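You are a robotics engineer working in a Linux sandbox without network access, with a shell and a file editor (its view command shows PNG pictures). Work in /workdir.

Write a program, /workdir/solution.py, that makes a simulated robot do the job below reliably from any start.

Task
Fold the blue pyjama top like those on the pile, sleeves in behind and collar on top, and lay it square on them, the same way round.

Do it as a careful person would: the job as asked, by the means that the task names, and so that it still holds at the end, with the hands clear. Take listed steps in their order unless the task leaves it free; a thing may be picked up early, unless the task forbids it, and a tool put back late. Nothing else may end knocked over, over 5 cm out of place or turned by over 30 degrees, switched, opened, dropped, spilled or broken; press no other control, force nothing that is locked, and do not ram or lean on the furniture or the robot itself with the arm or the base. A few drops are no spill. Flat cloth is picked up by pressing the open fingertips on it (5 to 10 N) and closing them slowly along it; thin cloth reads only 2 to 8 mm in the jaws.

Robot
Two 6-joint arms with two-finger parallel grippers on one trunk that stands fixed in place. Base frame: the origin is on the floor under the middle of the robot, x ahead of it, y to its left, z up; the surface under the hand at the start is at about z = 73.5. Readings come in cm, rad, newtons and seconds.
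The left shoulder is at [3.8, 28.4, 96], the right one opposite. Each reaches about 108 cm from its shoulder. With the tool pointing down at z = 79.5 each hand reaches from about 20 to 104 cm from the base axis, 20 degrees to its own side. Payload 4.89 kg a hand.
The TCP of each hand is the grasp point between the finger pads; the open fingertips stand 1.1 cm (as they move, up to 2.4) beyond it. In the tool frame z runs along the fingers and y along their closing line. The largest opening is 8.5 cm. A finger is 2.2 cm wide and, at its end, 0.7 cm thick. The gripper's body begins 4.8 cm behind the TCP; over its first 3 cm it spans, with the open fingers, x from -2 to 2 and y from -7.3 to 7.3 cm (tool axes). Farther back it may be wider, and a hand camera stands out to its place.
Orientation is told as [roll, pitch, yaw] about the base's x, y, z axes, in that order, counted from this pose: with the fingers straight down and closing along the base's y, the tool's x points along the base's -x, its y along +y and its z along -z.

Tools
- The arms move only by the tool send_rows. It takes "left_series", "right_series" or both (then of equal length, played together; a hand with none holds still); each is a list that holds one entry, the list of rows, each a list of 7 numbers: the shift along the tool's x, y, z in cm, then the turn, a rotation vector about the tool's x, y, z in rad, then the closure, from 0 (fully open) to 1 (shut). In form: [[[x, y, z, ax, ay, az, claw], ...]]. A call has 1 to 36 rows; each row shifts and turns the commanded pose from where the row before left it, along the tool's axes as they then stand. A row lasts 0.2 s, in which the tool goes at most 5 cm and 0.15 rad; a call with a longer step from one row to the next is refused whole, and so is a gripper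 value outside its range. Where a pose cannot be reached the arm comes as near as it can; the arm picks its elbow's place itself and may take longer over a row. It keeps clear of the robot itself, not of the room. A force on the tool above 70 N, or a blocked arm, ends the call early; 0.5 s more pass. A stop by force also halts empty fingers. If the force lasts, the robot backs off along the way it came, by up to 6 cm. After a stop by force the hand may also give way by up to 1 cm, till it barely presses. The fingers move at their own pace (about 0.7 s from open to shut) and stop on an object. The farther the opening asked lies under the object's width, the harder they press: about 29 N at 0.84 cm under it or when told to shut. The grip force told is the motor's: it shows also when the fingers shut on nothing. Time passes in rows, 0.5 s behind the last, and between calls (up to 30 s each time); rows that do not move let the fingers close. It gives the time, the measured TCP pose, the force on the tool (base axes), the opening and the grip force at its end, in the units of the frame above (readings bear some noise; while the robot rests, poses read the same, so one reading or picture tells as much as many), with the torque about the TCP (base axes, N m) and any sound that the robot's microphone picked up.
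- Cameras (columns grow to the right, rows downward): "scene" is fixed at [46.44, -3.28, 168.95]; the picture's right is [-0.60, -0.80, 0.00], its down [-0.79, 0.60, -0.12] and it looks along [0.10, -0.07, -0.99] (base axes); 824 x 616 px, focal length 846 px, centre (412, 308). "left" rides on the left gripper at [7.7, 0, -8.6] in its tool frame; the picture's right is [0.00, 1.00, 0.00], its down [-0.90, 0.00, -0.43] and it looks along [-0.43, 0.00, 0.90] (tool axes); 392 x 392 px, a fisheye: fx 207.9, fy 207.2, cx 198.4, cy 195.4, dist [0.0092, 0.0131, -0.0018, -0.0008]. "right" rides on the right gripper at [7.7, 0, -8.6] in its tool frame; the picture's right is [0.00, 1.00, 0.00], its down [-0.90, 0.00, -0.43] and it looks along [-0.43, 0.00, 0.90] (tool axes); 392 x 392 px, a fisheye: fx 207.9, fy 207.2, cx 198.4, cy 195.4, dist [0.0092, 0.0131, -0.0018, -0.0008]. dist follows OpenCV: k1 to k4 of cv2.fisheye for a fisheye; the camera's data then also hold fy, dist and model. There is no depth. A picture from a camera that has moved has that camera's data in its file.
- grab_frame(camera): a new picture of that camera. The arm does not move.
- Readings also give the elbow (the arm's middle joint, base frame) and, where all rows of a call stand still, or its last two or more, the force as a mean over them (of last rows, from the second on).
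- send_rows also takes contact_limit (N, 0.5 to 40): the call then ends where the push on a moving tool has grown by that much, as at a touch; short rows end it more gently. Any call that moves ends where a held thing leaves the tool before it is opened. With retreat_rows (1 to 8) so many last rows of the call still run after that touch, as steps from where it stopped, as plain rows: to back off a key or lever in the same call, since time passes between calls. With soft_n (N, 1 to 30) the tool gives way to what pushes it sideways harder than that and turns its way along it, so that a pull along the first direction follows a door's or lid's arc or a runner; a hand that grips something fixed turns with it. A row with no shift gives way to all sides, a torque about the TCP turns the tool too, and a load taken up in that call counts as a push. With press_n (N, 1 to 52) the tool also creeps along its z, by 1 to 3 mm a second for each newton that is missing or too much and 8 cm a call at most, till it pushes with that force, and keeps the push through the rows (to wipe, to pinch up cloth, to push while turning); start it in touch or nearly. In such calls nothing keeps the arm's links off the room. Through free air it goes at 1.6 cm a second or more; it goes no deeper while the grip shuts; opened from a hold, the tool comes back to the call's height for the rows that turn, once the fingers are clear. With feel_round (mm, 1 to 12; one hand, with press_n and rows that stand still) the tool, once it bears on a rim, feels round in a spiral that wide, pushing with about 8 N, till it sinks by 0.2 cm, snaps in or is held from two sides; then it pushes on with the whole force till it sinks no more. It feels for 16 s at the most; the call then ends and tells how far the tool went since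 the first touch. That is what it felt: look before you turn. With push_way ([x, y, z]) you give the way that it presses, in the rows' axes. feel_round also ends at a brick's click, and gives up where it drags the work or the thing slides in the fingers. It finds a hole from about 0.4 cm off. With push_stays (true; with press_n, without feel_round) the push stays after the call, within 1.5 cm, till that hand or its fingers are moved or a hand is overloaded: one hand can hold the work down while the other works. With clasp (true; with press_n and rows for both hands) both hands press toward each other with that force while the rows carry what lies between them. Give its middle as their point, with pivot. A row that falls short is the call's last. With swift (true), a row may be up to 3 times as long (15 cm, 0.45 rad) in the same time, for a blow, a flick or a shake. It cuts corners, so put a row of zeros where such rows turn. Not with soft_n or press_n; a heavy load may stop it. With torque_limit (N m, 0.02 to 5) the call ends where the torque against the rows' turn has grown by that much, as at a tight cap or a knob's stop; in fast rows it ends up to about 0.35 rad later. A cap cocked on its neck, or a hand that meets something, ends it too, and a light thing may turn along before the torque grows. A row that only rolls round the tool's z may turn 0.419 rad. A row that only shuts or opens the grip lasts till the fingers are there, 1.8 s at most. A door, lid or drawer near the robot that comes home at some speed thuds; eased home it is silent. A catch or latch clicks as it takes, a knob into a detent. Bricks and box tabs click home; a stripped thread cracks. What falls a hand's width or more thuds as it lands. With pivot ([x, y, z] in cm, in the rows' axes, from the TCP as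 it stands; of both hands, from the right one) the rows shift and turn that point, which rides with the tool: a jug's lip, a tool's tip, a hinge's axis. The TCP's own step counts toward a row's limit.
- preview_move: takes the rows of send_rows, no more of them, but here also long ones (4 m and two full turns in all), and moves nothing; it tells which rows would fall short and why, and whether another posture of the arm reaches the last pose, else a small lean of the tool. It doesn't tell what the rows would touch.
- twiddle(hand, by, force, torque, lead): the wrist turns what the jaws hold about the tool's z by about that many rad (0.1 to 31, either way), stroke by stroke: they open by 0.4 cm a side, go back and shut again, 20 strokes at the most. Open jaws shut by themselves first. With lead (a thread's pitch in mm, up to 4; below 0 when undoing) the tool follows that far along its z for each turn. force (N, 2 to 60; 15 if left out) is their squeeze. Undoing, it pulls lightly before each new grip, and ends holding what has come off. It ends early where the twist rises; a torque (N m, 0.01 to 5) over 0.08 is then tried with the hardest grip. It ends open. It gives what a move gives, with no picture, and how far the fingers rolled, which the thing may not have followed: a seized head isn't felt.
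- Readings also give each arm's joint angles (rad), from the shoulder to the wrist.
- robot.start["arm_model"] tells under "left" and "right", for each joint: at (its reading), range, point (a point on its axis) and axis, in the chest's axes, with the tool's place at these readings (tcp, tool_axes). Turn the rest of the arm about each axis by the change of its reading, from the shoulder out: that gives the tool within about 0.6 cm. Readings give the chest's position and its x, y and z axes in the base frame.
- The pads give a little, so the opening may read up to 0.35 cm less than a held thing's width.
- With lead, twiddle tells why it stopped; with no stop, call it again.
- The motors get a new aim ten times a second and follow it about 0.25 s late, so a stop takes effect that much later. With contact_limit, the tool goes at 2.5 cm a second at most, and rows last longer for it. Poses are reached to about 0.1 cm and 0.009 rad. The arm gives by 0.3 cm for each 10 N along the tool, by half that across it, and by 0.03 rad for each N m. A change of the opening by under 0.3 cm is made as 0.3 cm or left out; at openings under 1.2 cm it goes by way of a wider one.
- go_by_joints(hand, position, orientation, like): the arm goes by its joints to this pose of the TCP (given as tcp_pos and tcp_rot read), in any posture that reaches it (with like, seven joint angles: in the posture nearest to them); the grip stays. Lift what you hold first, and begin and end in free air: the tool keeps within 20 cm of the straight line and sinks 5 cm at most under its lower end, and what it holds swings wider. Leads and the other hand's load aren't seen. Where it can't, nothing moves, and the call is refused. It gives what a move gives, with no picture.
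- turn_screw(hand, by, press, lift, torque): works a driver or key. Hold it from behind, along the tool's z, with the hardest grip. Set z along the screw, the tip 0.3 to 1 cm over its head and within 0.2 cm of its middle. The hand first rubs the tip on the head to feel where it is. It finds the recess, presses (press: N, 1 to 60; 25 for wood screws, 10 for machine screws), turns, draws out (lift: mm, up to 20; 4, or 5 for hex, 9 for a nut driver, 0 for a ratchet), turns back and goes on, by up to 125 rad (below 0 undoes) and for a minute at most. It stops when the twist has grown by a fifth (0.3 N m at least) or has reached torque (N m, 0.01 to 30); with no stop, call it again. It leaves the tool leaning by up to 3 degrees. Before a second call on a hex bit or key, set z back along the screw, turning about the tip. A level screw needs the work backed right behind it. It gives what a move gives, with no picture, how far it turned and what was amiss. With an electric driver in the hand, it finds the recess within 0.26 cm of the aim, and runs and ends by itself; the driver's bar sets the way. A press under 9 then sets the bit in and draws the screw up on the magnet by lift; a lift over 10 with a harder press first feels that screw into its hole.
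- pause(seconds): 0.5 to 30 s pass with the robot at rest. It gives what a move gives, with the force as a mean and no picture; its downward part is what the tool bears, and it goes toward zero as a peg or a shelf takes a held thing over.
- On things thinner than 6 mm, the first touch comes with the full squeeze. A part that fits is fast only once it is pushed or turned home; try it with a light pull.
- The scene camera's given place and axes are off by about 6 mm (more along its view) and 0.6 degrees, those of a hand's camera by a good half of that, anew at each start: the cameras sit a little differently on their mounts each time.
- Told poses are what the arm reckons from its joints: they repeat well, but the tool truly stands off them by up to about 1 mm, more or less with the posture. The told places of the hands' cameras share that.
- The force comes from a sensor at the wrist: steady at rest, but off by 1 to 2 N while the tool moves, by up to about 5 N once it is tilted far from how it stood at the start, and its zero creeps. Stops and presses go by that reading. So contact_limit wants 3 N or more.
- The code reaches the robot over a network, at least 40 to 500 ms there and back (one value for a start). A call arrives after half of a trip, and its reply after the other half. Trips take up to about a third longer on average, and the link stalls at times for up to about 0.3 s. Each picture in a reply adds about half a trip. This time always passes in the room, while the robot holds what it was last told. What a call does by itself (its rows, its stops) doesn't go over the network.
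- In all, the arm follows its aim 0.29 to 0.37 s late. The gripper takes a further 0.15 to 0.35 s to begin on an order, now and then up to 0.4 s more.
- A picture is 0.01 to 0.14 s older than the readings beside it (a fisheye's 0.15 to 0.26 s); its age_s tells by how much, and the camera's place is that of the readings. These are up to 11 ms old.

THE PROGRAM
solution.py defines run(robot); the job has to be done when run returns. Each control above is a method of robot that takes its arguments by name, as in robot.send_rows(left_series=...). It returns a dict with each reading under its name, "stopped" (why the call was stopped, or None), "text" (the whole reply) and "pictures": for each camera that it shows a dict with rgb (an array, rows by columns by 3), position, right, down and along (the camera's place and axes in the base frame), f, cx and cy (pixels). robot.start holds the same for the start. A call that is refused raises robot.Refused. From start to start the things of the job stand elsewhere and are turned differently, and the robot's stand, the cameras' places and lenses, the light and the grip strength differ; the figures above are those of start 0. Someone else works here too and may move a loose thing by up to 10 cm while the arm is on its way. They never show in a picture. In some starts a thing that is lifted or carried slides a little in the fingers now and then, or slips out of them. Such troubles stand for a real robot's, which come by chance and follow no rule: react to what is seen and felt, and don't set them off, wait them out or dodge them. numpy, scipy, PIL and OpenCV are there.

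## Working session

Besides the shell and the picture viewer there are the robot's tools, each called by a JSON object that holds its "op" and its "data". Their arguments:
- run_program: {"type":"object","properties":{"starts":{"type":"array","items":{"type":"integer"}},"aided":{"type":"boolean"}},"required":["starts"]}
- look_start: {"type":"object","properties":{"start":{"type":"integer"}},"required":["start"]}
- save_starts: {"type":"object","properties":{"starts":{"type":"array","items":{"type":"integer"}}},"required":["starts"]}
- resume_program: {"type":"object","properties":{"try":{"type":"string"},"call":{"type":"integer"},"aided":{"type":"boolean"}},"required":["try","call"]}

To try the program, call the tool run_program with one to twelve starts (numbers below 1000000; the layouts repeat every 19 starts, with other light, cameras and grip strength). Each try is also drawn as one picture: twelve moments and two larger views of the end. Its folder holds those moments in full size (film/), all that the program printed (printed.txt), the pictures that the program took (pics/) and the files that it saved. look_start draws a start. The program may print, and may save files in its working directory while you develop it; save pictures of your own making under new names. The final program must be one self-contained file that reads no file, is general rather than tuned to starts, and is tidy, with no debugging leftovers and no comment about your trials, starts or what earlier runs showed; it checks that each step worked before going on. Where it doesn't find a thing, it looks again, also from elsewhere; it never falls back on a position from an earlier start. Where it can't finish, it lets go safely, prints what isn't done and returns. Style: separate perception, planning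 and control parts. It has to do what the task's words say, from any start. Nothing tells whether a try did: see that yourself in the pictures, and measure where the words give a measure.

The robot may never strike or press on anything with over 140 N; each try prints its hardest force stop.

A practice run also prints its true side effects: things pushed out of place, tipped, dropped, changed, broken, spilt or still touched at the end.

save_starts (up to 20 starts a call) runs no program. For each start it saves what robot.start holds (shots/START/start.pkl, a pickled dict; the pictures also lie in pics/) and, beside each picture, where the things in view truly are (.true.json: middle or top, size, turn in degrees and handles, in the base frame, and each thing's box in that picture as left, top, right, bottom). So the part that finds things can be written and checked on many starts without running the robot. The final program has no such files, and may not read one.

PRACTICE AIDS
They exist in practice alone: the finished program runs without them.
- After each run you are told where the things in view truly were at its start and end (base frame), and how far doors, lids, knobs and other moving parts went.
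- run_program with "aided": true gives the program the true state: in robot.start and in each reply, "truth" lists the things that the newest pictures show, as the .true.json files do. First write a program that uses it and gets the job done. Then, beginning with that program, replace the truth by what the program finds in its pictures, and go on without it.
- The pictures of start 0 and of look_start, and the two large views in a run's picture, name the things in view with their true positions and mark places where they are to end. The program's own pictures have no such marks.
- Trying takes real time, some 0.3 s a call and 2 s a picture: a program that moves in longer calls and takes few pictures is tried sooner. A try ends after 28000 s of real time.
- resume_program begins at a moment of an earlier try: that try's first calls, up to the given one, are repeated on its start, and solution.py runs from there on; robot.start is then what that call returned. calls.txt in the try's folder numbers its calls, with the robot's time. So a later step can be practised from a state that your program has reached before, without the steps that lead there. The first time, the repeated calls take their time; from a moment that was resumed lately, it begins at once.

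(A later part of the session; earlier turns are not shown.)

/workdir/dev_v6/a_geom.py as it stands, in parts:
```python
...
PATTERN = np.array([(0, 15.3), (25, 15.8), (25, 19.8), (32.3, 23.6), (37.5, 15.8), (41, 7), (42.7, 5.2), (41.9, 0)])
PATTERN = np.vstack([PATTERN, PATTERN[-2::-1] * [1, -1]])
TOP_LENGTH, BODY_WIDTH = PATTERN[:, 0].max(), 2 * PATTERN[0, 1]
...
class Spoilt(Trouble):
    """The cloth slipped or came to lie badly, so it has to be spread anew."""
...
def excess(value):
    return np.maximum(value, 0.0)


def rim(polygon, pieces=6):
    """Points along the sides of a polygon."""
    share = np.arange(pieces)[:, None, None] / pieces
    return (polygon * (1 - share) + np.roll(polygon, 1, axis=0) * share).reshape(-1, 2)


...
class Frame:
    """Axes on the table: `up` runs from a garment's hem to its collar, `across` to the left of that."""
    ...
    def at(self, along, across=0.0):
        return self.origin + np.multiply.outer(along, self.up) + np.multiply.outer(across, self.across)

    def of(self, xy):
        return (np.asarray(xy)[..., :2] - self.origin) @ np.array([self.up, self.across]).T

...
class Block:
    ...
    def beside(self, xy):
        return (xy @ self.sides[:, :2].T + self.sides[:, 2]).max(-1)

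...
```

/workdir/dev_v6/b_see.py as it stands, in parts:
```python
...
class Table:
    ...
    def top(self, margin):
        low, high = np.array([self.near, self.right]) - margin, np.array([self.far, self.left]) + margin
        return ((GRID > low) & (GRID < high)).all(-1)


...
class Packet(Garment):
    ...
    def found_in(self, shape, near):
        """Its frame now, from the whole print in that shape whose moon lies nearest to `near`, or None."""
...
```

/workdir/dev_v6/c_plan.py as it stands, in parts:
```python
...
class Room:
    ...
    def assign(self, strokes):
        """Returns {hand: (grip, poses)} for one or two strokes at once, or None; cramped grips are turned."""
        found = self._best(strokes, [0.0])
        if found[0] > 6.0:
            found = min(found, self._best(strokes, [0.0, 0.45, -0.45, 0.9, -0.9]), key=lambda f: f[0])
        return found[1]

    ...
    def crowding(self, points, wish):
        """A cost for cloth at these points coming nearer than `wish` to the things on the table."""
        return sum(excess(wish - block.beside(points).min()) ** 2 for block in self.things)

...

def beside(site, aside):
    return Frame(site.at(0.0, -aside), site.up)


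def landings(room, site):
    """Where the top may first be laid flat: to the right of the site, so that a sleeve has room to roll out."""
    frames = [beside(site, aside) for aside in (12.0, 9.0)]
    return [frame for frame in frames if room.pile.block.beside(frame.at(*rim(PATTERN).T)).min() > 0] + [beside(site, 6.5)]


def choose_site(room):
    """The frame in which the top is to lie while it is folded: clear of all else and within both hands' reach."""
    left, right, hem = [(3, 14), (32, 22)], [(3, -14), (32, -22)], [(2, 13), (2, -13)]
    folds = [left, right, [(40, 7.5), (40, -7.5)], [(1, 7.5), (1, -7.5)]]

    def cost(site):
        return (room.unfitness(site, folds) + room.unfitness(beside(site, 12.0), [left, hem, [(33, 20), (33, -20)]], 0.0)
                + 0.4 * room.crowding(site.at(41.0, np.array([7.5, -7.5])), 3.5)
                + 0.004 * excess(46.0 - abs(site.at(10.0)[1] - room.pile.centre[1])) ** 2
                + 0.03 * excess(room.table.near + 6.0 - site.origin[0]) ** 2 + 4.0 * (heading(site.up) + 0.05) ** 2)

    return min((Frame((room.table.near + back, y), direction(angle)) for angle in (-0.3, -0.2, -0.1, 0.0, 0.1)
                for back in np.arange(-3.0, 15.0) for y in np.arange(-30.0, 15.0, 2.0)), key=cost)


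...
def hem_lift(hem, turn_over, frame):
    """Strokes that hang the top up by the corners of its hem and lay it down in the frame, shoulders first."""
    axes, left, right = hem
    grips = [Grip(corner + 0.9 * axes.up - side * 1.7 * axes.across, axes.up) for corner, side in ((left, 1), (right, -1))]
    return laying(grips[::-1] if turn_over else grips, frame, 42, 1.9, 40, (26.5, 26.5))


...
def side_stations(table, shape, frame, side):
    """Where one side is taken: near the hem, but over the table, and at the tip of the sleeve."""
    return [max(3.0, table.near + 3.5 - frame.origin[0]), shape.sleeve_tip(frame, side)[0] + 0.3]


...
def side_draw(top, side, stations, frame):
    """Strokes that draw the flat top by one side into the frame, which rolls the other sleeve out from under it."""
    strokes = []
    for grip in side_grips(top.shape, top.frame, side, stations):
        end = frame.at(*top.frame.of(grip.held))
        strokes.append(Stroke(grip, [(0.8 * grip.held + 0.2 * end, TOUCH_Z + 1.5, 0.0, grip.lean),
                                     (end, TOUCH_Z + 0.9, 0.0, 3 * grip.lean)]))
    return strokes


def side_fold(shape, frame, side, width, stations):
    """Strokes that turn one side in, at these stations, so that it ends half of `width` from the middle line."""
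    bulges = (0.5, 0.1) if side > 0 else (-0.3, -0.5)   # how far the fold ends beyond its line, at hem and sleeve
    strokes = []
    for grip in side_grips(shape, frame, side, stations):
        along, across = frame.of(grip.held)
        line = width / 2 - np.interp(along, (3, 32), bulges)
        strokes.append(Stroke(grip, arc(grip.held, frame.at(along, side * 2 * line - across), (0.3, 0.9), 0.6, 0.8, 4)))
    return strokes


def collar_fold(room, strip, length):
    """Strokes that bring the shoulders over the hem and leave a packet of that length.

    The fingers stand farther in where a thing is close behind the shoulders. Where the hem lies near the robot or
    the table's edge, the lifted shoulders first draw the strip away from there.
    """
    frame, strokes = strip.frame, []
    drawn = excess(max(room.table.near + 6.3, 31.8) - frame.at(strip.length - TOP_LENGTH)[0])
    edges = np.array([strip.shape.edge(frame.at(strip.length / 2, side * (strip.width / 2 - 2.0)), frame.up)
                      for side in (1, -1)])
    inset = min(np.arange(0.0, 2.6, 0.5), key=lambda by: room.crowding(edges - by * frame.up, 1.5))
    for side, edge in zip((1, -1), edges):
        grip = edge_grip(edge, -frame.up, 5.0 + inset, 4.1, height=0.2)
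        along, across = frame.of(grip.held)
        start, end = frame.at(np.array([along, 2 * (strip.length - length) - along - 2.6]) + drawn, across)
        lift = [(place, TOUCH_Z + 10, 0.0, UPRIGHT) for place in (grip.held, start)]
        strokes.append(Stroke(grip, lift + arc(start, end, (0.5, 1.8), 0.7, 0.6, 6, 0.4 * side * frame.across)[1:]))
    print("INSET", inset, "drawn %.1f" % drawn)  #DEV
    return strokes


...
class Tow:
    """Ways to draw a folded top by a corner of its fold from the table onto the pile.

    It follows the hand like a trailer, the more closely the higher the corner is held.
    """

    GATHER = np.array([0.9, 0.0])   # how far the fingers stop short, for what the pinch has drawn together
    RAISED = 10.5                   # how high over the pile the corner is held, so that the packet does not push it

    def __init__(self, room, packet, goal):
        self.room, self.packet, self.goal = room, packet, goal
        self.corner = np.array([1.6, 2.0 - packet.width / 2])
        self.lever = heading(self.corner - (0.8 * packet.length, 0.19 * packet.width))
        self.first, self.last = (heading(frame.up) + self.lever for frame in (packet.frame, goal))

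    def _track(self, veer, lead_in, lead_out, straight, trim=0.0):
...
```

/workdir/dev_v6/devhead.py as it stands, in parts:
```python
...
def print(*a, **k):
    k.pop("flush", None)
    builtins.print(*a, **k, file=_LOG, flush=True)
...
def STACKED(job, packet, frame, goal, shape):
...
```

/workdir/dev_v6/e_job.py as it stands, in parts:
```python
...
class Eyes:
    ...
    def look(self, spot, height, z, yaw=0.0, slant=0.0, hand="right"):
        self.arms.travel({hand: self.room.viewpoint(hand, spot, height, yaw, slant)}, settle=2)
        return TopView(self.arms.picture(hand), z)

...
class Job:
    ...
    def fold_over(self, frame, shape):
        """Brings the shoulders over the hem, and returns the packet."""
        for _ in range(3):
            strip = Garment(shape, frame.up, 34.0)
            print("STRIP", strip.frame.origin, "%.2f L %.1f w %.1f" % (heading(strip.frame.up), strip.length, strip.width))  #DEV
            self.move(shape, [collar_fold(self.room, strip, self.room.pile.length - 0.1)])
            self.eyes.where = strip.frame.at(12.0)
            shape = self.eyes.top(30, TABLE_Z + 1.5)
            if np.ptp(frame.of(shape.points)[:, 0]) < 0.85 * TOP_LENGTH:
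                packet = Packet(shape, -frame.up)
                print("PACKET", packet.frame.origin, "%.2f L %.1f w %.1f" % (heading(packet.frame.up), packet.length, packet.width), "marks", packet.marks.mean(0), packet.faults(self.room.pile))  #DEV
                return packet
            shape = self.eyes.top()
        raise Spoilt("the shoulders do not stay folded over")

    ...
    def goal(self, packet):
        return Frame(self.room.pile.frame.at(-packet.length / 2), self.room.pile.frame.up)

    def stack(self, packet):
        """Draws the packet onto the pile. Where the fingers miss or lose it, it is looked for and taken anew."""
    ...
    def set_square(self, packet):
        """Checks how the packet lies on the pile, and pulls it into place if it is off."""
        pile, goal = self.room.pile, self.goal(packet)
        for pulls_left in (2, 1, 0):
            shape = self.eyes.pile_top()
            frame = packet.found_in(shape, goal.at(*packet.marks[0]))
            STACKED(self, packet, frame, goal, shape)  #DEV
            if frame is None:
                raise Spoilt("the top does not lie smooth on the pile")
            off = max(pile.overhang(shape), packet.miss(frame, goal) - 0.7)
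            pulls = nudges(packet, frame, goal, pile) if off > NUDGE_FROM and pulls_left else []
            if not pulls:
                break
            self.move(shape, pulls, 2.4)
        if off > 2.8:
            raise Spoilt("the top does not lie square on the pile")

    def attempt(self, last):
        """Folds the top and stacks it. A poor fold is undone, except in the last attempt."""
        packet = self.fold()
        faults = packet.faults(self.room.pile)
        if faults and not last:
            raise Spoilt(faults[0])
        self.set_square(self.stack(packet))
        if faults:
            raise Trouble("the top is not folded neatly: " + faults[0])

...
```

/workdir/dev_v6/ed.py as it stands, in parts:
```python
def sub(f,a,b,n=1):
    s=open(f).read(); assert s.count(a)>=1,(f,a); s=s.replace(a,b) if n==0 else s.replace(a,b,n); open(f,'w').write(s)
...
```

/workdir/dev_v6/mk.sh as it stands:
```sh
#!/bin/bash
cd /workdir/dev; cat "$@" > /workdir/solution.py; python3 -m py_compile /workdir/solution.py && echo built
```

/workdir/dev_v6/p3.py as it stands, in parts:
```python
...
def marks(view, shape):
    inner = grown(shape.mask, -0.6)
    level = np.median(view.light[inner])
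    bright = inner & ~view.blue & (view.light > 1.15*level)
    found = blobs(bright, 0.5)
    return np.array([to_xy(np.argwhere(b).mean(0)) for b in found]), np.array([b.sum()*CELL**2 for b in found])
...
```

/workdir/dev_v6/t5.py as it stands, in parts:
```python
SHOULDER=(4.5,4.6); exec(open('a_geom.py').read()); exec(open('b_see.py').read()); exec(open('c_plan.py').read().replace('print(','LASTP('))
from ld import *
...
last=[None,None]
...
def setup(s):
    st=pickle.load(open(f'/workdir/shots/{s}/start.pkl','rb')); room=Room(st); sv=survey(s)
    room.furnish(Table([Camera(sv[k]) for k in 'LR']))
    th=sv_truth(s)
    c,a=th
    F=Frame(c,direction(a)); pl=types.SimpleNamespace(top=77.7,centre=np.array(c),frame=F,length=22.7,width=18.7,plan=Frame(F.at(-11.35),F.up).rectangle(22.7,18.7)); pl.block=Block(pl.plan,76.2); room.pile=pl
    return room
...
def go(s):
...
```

View /workdir/v/a.jpg

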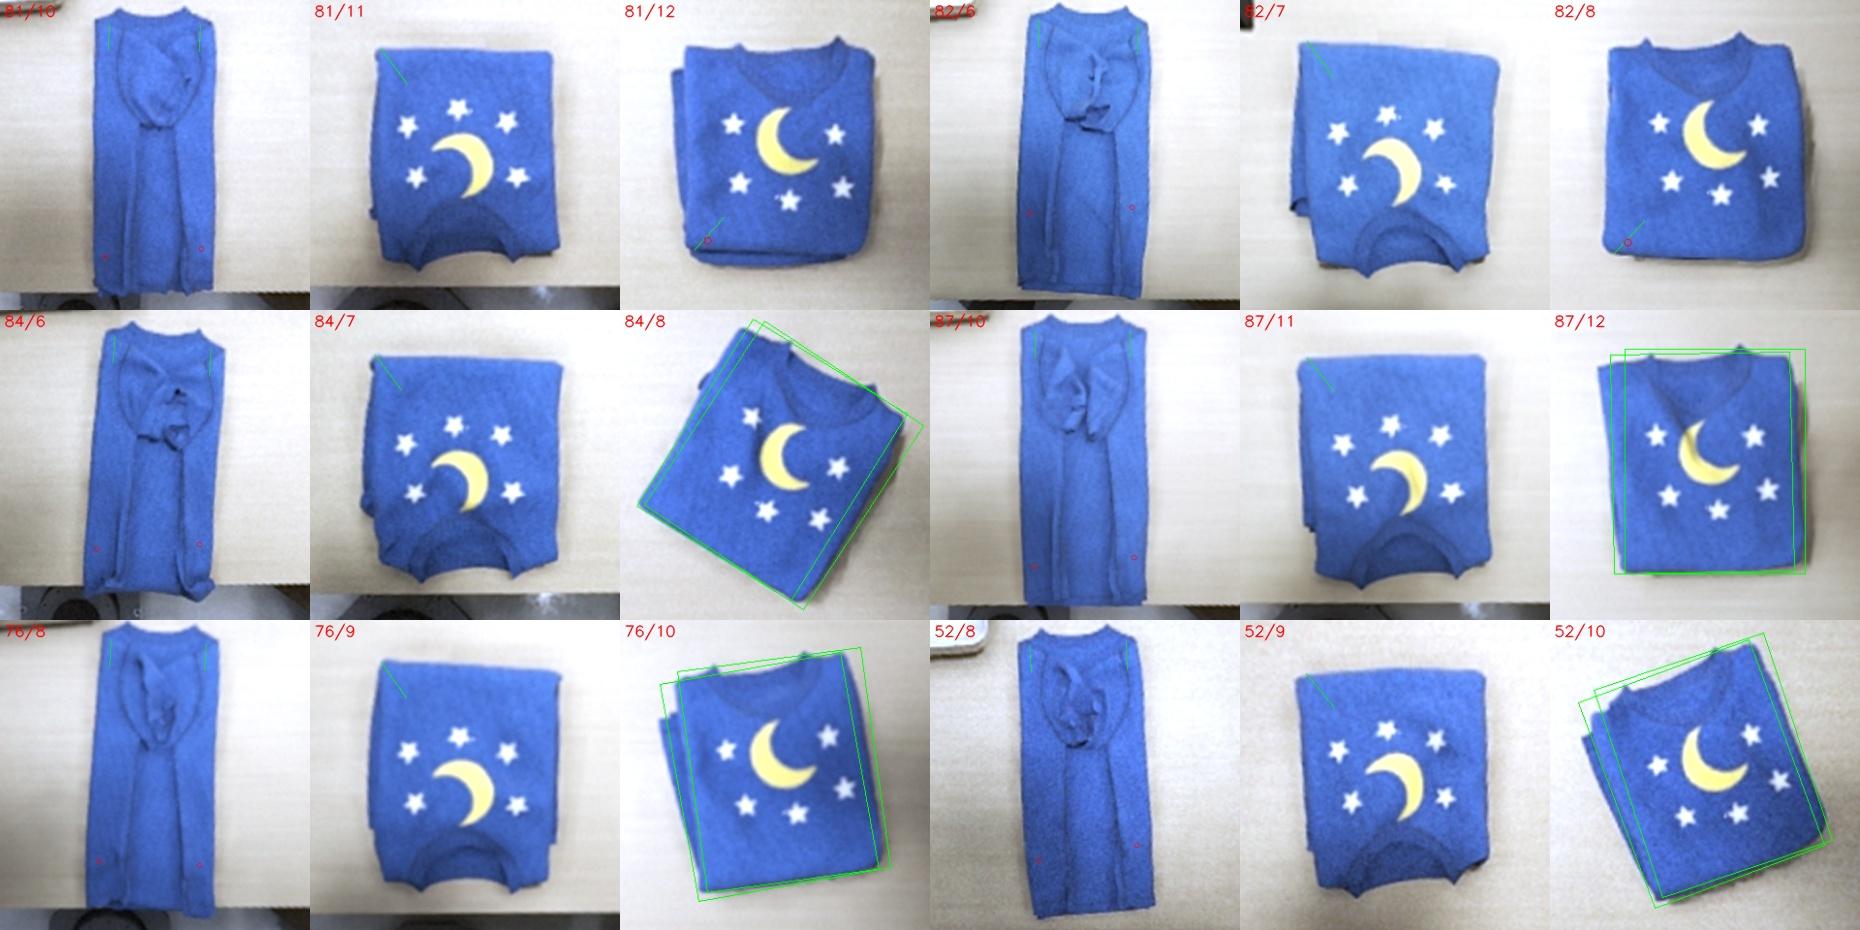

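```bash
cd /workdir/dev; cat ed.py; cat > /tmp/e1.py <<'E'
from ed import *
sub('c_plan.py','''def beside(site, aside):
    return Frame(site.at(0.0, -aside), site.up)
''','''def beside(frame, aside, ahead=0.0):
    return Frame(frame.at(ahead, -aside), frame.up)
''')
sub('c_plan.py','''    """Where the top may first be laid flat: to the right of the site, so that a sleeve has room to roll out."""
    frames = [beside(site, aside) for aside in (12.0, 9.0)]
    return [frame for frame in frames if room.pile.block.beside(frame.at(*rim(PATTERN).T)).min() > 0] + [beside(site, 6.5)]
''','''    """Where the top may first be laid flat: well on the table, and right of the site so that a sleeve can roll out."""
    frames = [beside(site, aside, excess(room.table.near + 1.5 - site.origin[0])) for aside in (12.0, 9.0, 6.5)]
    return [frame for frame in frames[:-1] if room.pile.block.beside(frame.at(*rim(PATTERN).T)).min() > 0] + frames[-1:]
''')
sub('c_plan.py','+ 0.4 * room.crowding(site.at(41.0','+ 0.3 * room.crowding(site.at(41.0')
sub('c_plan.py','for back in np.arange(-3.0, 15.0)','for back in np.arange(-1.0, 15.0)')
sub('c_plan.py','table.near + 3.5 - frame.origin[0]','table.near + 2.5 - frame.origin[0]')
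sub('c_plan.py','''        end = frame.at(*top.frame.of(grip.held))
''','''        end = frame.at(*top.frame.of(grip.held) + (0.4 + excess(TOP_LENGTH - top.length), 0.0))
''')
sub('c_plan.py','''    bulges = (0.5, 0.1) if side > 0 else (-0.3, -0.5)   # how far the fold ends beyond its line, at hem and sleeve
''','''    insets = (0.9, 0.1) if side > 0 else (0.8, -0.5)    # at hem and sleeve: the hem end is to hide under the shoulders
''')
sub('c_plan.py','np.interp(along, (3, 32), bulges)','np.interp(along, (3, 32), insets)')
sub('c_plan.py','''0.7, 0.6, 6, 0.4 * side * frame.across)[1:]))''','''0.7, 0.6, 6, (0.4 * side - 0.3) * frame.across)[1:]))''')
sub('c_plan.py','''    RAISED = 10.5   ''','''    SHEAR = 1.2                     # how far the printed layer shifts toward the held side on the way
    RAISED = 10.5   ''')
sub('e_job.py','self.room.pile.length - 0.1)])','self.room.pile.length + 0.4)])')
sub('e_job.py','''            frame = packet.found_in(shape, goal.at(*packet.marks[0]))
            STACKED(self, packet, frame, goal, shape)  #DEV
            if frame is None:
                raise Spoilt("the top does not lie smooth on the pile")
''','''            frame = packet.found_in(shape, goal.at(*packet.marks[0]))
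            STACKED(self, packet, frame, goal, shape)  #DEV
            if frame is None:
                raise Spoilt("the top does not lie smooth on the pile")
            frame = beside(frame, -Tow.SHEAR)
''')
sub('e_job.py','''        self.set_square(self.stack(packet))
''','''        self.set_square(self.stack(packet))
        SIDEVIEWS(self)  #DEV
''')
E
PYTHONPATH=. python3 /tmp/e1.py; cat >> devhead.py <<'E'
def SIDEVIEWS(job):
    P = job.room.pile
    for k, (yaw, slant) in enumerate(((0.0, 0.85), (0.0, -0.85))):
        try:
            v = job.eyes.look(P.centre, 27, P.top, yaw, slant)
            cv2.imwrite(f"side_{k}.png", v.camera.rgb[..., ::-1]); pickle.dump(v.camera.data, open(f"cam_side{k}.pkl", "wb"))
        except Trouble as e:
            print("no side view", e)
E
./mk.sh a_geom.py devhead.py b_see.py c_plan.py d_ctl.py e_job.py tail.py; cat t5.py | head -60; timeout 500 python3 t5.py
```

```text
def sub(f,a,b,n=1):
    s=open(f).read(); assert s.count(a)>=1,(f,a); s=s.replace(a,b) if n==0 else s.replace(a,b,n); open(f,'w').write(s)
def cut(f,a,b,new):
    s=open(f).read(); i=s.index(a); j=s.index(b,i) if b else len(s); open(f,'w').write(s[:i]+new+s[j:])
built
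SHOULDER=(4.5,4.6); exec(open('a_geom.py').read()); exec(open('b_see.py').read()); exec(open('c_plan.py').read().replace('print(','LASTP('))
from ld import *
import pickle,time,sys,types
from multiprocessing import Pool
np.set_printoptions(precision=1,suppress=True,linewidth=200)
last=[None,None]
def LASTP(x,*a):
    if x.startswith('PLAN'): last[0]=('T' if x.split()[2]=='5' else '')+x.split()[-1]
    if x.startswith('INSET'): last[1]=a[0]
class V: z=74; seen=np.ones(GRID_SHAPE,bool); blue=seen; light=np.ones(GRID_SHAPE)
def mk(poly): return Shape(filled(poly),V)
def setup(s):
    st=pickle.load(open(f'/workdir/shots/{s}/start.pkl','rb')); room=Room(st); sv=survey(s)
    room.furnish(Table([Camera(sv[k]) for k in 'LR']))
    th=sv_truth(s)
    c,a=th
    F=Frame(c,direction(a)); pl=types.SimpleNamespace(top=77.7,centre=np.array(c),frame=F,length=22.7,width=18.7,plan=Frame(F.at(-11.35),F.up).rectangle(22.7,18.7)); pl.block=Block(pl.plan,76.2); room.pile=pl
    return room
P={0:(72,-54,10),1:(46,-69,-9),2:(49,-60,23),3:(51,-61,2),4:(47,-80,30),5:(53,-62,3),6:(40,-67,2),7:(54,-79,6),8:(58,-72,-30),9:(56,-63,-18),10:(41,-54,-27),11:(63,-69,1),12:(57,-54,16),13:(50,-65,-4),14:(42,-55,21),15:(65,-72,-15),16:(53,-64,-14),17:(55,-51,-2),18:(70,-94,8)}
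def sv_truth(s): return P[s][:2],np.radians(P[s][2])
def go(s):
    room=setup(s); t0=time.time(); site=choose_site(room); T=room.table
    out=f'{s:2d} n{T.near:.0f} l{T.left:.0f} site back {site.origin[0]-T.near:.0f} y {site.origin[1]:.0f} a {heading(site.up):.1f} {time.time()-t0:.1f}s'
    def tr(name,strokes):
        p=room.assign(strokes); return f' {name}:{last[0]}'
    t=json.load(open(f'/workdir/shots/{s}/pics/000_scene.true.json'))['things']; t=[x for x in t if x['name']=='blue pyjama top']
    if t:
        t=t[0]; cl, cr = np.array(t["own_corners"][2][:2]), np.array(t["own_corners"][3][:2]); G = Frame(cl, direction(heading(cl - cr) - 0.64))
        sh=types.SimpleNamespace(centre=np.array(t['centre'][:2]))
        pair=[(0,G.at(-1.3,1.1),direction(heading(G.up)-0.26),0),(0,G.at(-12.4,-13.3),direction(heading(G.up)-0.85),0)]
        out+=tr('cuff',heap_stretch(sh,pair,landings(room,site)[0],0))
    L=landings(room,site)[0]; hem=(L,L.at(40,15.3),L.at(40,-15.3)); hem=(Frame(L.at(10),L.up),L.at(10,15.3),L.at(10,-15.3))
    out+=tr('hem',hem_lift(hem,False,L))
    flat=mk(site.at(*PATTERN.T))
    out+=tr('dl',side_draw(Garment(mk(L.at(*PATTERN.T)),L.up,22),1,(3,32.5),site))+tr('dr',side_draw(Garment(flat,L.up,22),-1,(3,32.5),L))
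    for sd in(-1,1): out+=tr('side',side_fold(flat,site,sd,18.7,(3,32.5)))
    strip=Garment(mk(site.at(*np.clip(PATTERN,(-99,-9.2),(99,9.2)).T)),site.up,34)
    nearest=max(T.near+7.5,33)
    out+=tr('collar',collar_fold(room,strip,22.6))+' in%.1f'%last[1]
    pk=Packet(mk(Frame(site.at(19.5+max(1.2,nearest-site.origin[0])),-site.up).rectangle(23.2,18.7)),-site.up)
    tow=Tow(room,pk,Frame(room.pile.frame.at(-11.6),room.pile.frame.up)); t0=time.time()
    stroke=next(tow.climbs()); out+=tr('tow',stroke)+f' {time.time()-t0:.1f}s'
    pl,_,w,hd=tow.dev; sk=np.abs(wrap(w-hd)); out+=f' c{tow._cost(*tow.dev):.1f} skew {sk.max():.2f} {np.degrees(wrap(hd[::-1][0:56:7]-tow.last)).round()}'
    im=np.full((500,700,3),255,np.uint8); px=lambda q:np.round(np.stack([(45-np.atleast_2d(q)[:,1])*4.4,(120-np.atleast_2d(q)[:,0])*4.4],1)).astype(np.int32)
    for poly,c in [(np.array([(T.near,T.left),(T.far,T.left),(T.far,-120),(T.near,-120)]),(0,0,0))]+[(b,(0,0,255)) for b in T.things]+[(room.pile.plan,(0,0,255)),(site.at(*PATTERN.T),(255,100,0)),(L.at(*PATTERN.T),(255,220,150))]:
        cv2.polylines(im,[px(poly)],True,c,2)
    cv2.polylines(im,[px(pl)],False,(0,150,0),2)
    for i in list(range(0,len(pl),12))+[-1]:
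        up=direction(hd[i]-tow.lever); F=Frame(pl[i],up); F=Frame(F.at(*-tow.corner),up); cv2.polylines(im,[px(F.rectangle(22.3,18.4))],True,(200,0,200),1)
    return out,im
if __name__=='__main__':
    from sheet import sheet
    r=Pool(8).map(go,range(19))
    for o,_ in r: print(o)
    sheet([i for _,i in r],'/workdir/v/a.jpg',4,450,[str(i) for i in range(19)])
 0 n38 l33 site back 2 y -10 a 0.1 3.0s cuff:0.10 hem:1.02 dl:0.03 dr:0.11 side:0.13 side:0.13 collar:0.19 in0.0 tow:1.45 1.6s c7.9 skew 0.93 [  0.   1.   2.   8.  22.  51.  83. 101.]
 1 n29 l22 site back 0 y -14 a 0.0 2.9s cuff:0.29 hem:0.94 dl:0.03 dr:0.19 side:0.13 side:0.13 collar:0.55 in0.0 tow:0.44 1.9s c6.3 skew 1.00 [-0.  0.  1.  5. 13. 33. 72. 89.]
 2 n29 l32 site back 5 y -20 a 0.1 2.2s cuff:0.21 hem:1.14 dl:0.03 dr:0.33 side:0.13 side:0.13 collar:0.65 in0.0 tow:0.33 2.3s c8.8 skew 1.10 [  0.   0.   2.   5.  14.  35.  76. 102.]
 3 n29 l22 site back 0 y -12 a 0.0 2.7s cuff:0.28 hem:0.94 dl:0.03 dr:0.19 side:0.13 side:0.13 collar:0.50 in0.0 tow:0.45 2.3s c9.0 skew 1.23 [-0.  0.  2.  5. 15. 38. 80. 99.]
 4 n24 l18 site back 2 y -28 a 0.0 2.9s cuff:0.69 hem:1.87 dl:0.03 dr:1.64 side:0.76 side:0.43 collar:1.81 in0.0 tow:0.29 2.1s c6.6 skew 1.11 [ 0.  0.  0.  1.  3. 16. 44. 67.]
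 5 n34 l28 site back 2 y -18 a 0.1 1.5s cuff:0.10 hem:1.40 dl:0.03 dr:0.31 side:0.13 side:0.13 collar:0.45 in0.0 tow:0.45 2.5s c5.6 skew 0.98 [ 0.  0.  1.  4. 12. 30. 67. 91.]
 6 n19 l32 site back 4 y -16 a 0.0 1.9s cuff:1.14 hem:1.85 dl:0.04 dr:0.78 side:0.32 side:0.21 collar:0.72 in0.0 tow:0.65 2.6s c5.1 skew 0.92 [-0.  0.  1.  3.  8. 21. 51. 74.]
 7 n29 l13 site back -1 y -12 a 0.0 1.6s cuff:0.45 hem:0.94 dl:0.16 dr:0.19 side:0.13 side:0.29 collar:0.98 in0.0 tow:0.46 3.4s c18.2 skew 1.31 [ 1.  3. 10. 30. 45. 55. 67. 77.]
 8 n34 l18 site back 0 y -26 a 0.0 2.7s cuff:0.19 hem:Tinf dl:0.03 dr:0.99 side:0.32 side:0.20 collar:0.87 in0.0 tow:1.43 2.1s c8.9 skew 0.93 [  0.   1.   3.   8.  23.  54.  93. 113.]
 9 n24 l28 site back 5 y -24 a 0.1 2.8s cuff:0.25 hem:1.00 dl:0.03 dr:0.43 side:0.18 side:0.23 collar:1.19 in0.0 tow:0.61 1.8s c14.3 skew 0.92 [  0.   3.   9.  27.  50.  72. 102. 124.]
10 n19 l33 site back 3 y -14 a 0.0 2.1s cuff:1.03 hem:1.55 dl:0.04 dr:0.63 side:0.25 side:0.20 collar:0.65 in0.0 tow:1.34 1.2s c9.8 skew 0.86 [  0.   1.   2.   8.  22.  53.  91. 112.]
11 n34 l27 site back 2 y -18 a 0.1 3.0s cuff:0.10 hem:1.40 dl:0.03 dr:0.32 side:0.13 side:0.13 collar:0.44 in0.0 tow:0.82 0.8s c6.4 skew 0.93 [-0.  1.  2.  6. 17. 41. 73. 92.]
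12 n39 l33 site back 0 y -8 a 0.0 1.9s cuff:0.10 hem:1.31 dl:0.03 dr:0.09 side:0.13 side:0.13 collar:0.19 in0.0 tow:0.50 1.1s c6.2 skew 1.01 [ 0.  0.  1.  4. 11. 28. 65. 89.]
13 n29 l33 site back 4 y -20 a 0.1 2.5s cuff:0.22 hem:0.98 dl:0.03 dr:0.33 side:0.13 side:0.13 collar:0.65 in0.0 tow:0.65 2.0s c5.4 skew 0.90 [ 0.  0.  1.  4. 11. 27. 63. 84.]
14 n19 l32 site back 4 y -18 a 0.1 2.6s cuff:0.64 hem:1.18 dl:0.04 dr:0.55 side:0.24 side:0.23 collar:0.95 in0.0 tow:0.38 0.9s c12.1 skew 1.36 [  0.   0.   1.   3.   8.  33.  76. 104.]
15 n39 l13 site back -1 y -14 a 0.0 1.8s cuff:0.26 hem:1.42 dl:0.09 dr:0.13 side:0.13 side:0.20 collar:0.62 in0.0 tow:0.89 1.4s c16.0 skew 1.27 [  0.   1.   3.  11.  31.  68.  93. 103.]
16 n29 l22 site back 0 y -12 a 0.0 1.1s cuff:0.29 hem:0.94 dl:0.03 dr:0.19 side:0.13 side:0.13 collar:0.49 in0.0 tow:0.46 0.4s c10.9 skew 1.26 [ -0.   1.   2.   6.  18.  44.  90. 105.]
17 n39 l32 site back 0 y -6 a 0.0 0.9s cuff:0.10 hem:1.28 dl:0.03 dr:0.03 side:0.13 side:0.13 collar:0.19 in0.0 tow:0.96 0.7s c5.9 skew 1.01 [ 0.  0.  1.  5. 13. 33. 72. 94.]
18 n39 l3 site back -1 y -22 a 0.0 1.3s cuff:T1.73/0.9 hem:Tinf dl:0.14 dr:0.52 side:0.13 side:0.30 collar:T1.68/0.4 in0.5 tow:1.76 0.4s c8.2 skew 0.94 [ 0.  1.  5. 15. 28. 40. 55. 67.]
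```

```bash
cd /workdir/dev; cat > t10.py <<'E'
exec(open('t5.py').read().split("def go(s)")[0])
for s in (8,18):
    room=setup(s); site=choose_site(room); T=room.table
    for ahead in (0,1,1.5,2.5):
        out=f'{s} back {site.origin[0]-T.near:.0f} ahead {ahead}'
        for aside in (12,10.5,9,6.5):
            L=beside(site,aside,ahead); hem=(Frame(L.at(10),L.up),L.at(10,15.3),L.at(10,-15.3))
            room.assign(hem_lift(hem,False,L)); out+=f'  {aside}:{last[0]}'
        print(out)
E
python3 t10.py; grep -E "^(SITE|PLAN|FLAT)" ../runs/022_start84/log.txt ../runs/022_start94/log.txt | cut -c1-150
```

```text
8 back 0 ahead 0  12:Tinf  10.5:T6.57/0.0  9:1.57  6.5:1.40
8 back 0 ahead 1  12:Tinf  10.5:Tinf  9:1.73  6.5:1.39
8 back 0 ahead 1.5  12:Tinf  10.5:Tinf  9:T7.78/0.0  6.5:1.44
8 back 0 ahead 2.5  12:Tinf  10.5:Tinf  9:Tinf  6.5:1.59
18 back -1 ahead 0  12:Tinf  10.5:T8.53/0.0  9:1.62  6.5:1.43
18 back -1 ahead 1  12:Tinf  10.5:Tinf  9:2.86  6.5:1.47
18 back -1 ahead 1.5  12:Tinf  10.5:Tinf  9:T13.65/0.0  6.5:1.49
18 back -1 ahead 2.5  12:Tinf  10.5:Tinf  9:Tinf  6.5:1.65
../runs/022_start84/log.txt:SITE [ 33.2 -18. ] 0.0 table [ 33.2 103.   17.8] [(array([ 74.33, -19.28]), array([103.33,  17.46]))]
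../runs/022_start84/log.txt:PLAN twists 1 cost 0.22
../runs/022_start84/log.txt:FLAT [ 43.2 -27.8] -0.00 L 27.8 w 30.8 flat 0.526 marks 3 [25.19 21.01] [ 24.82 -24.39]
../runs/022_start84/log.txt:PLAN twists 1 cost 1.54
../runs/022_start84/log.txt:FLAT [ 33.35 -29.73] 0.01 L 41.9 w 31.4 flat 0.925 marks 0 [31.03 22.07] [ 34.7  -17.97]
../runs/022_start84/log.txt:PLAN twists 1 cost 0.03
../runs/022_start84/log.txt:FLAT [ 33.39 -18.35] -0.04 L 40.0 w 31.4 flat 0.909 marks 0 [30.45 22.32] [ 28.61 -22.01]
../runs/022_start84/log.txt:PLAN twists 1 cost 0.13
../runs/022_start84/log.txt:PLAN twists 1 cost 0.13
../runs/022_start84/log.txt:PLAN twists 1 cost 0.54
../runs/022_start84/log.txt:PLAN twists 1 cost 0.94
../runs/022_start94/log.txt:SITE [ 37.6 -22. ] 0.0 table [ 38.6 108.2   2.6] [(array([ 79.6 , -33.46]), array([108.29,   1.97]))]
../runs/022_start94/log.txt:PLAN twists 1 cost inf
../runs/022_start94/log.txt:PLAN twists 5 cost 1.56/0.9
../runs/022_start94/log.txt:FLAT [ 48.18 -30.02] 0.10 L 30.2 w 30.2 flat 0.541 marks 2 [29.45 17.45] [ 26.78 -22.28]
../runs/022_start94/log.txt:PLAN twists 1 cost inf
../runs/022_start94/log.txt:PLAN twists 5 cost inf
../runs/022_start94/log.txt:PLAN twists 1 cost 1.59
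../runs/022_start94/log.txt:FLAT [ 38.  -30.3] 0.03 L 41.8 w 31.0 flat 0.930 marks 0 [31.57 21.49] [ 31.51 -19.52]
../runs/022_start94/log.txt:PLAN twists 1 cost 0.09
../runs/022_start94/log.txt:FLAT [ 37.99 -22.83] -0.03 L 40.3 w 31.6 flat 0.924 marks 0 [29.97 24.05] [ 28.06 -24.02]
../runs/022_start94/log.txt:PLAN twists 1 cost 0.27
../runs/022_start94/log.txt:PLAN twists 1 cost 0.22
../runs/022_start94/log.txt:PLAN twists 1 cost inf
../runs/022_start94/log.txt:PLAN twists 5 cost 2.00/0.4
../runs/022_start94/log.txt:PLAN twists 1 cost 1.04
```

```bash
cd /workdir/dev; cat > /tmp/e2.py <<'E'
from ed import *
sub('c_plan.py','''    frames = [beside(site, aside, excess(room.table.near + 1.5 - site.origin[0])) for aside in (12.0, 9.0, 6.5)]
''','''    ahead = np.clip(room.table.near + 1.0 - site.origin[0], 0.0, 1.0)
    frames = [beside(site, aside, ahead) for aside in (12.0, 9.0, 6.5)]
''')
sub('c_plan.py','(0.4 + excess(TOP_LENGTH - top.length), 0.0)','(0.8 + excess(TOP_LENGTH - top.length), 0.0)')
E
PYTHONPATH=. python3 /tmp/e2.py; ./mk.sh a_geom.py devhead.py b_see.py c_plan.py d_ctl.py e_job.py tail.py; cat smoke.py; timeout 500 python3 smoke.py 022 84 2>&1 | tail -5; python3 -c "
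print({s:s%19 for s in range(100,130)})"
```

```text
built
import os,sys,pickle,time,glob
sys.path.insert(0,'/workdir/dev')
from ld import *
from fake import Fake
RUN,S=sys.argv[1],int(sys.argv[2])
os.makedirs('/tmp/sm_start70',exist_ok=True); os.chdir('/tmp/sm_start70'); open('log.txt','w')
G={}; exec(open('/workdir/solution.py').read(),G)
seq=[load(f) for f in sorted(glob.glob(f'/workdir/runs/{RUN}_start{S}/pics/*.png')) if not f.split('/')[-1].startswith('000')]
if 'SPLIT' in G and RUN<'021': G['SPLIT']=lambda job,paths:paths
R=Fake(S%19); prev=[None]
def grab(camera):
    if seq: prev[0]=seq.pop(0)
    return dict(pictures={camera:prev[0]})
R.grab_frame=grab
if len(sys.argv)>3: exec(sys.argv[3],G)
t=time.time(); G['run'](R); print(time.time()-t,len(seq))
15.608204126358032 0
{100: 5, 101: 6, 102: 7, 103: 8, 104: 9, 105: 10, 106: 11, 107: 12, 108: 13, 109: 14, 110: 15, 111: 16, 112: 17, 113: 18, 114: 0, 115: 1, 116: 2, 117: 3, 118: 4, 119: 5, 120: 6, 121: 7, 122: 8, 123: 9, 124: 10, 125: 11, 126: 12, 127: 13, 128: 14, 129: 15}
```

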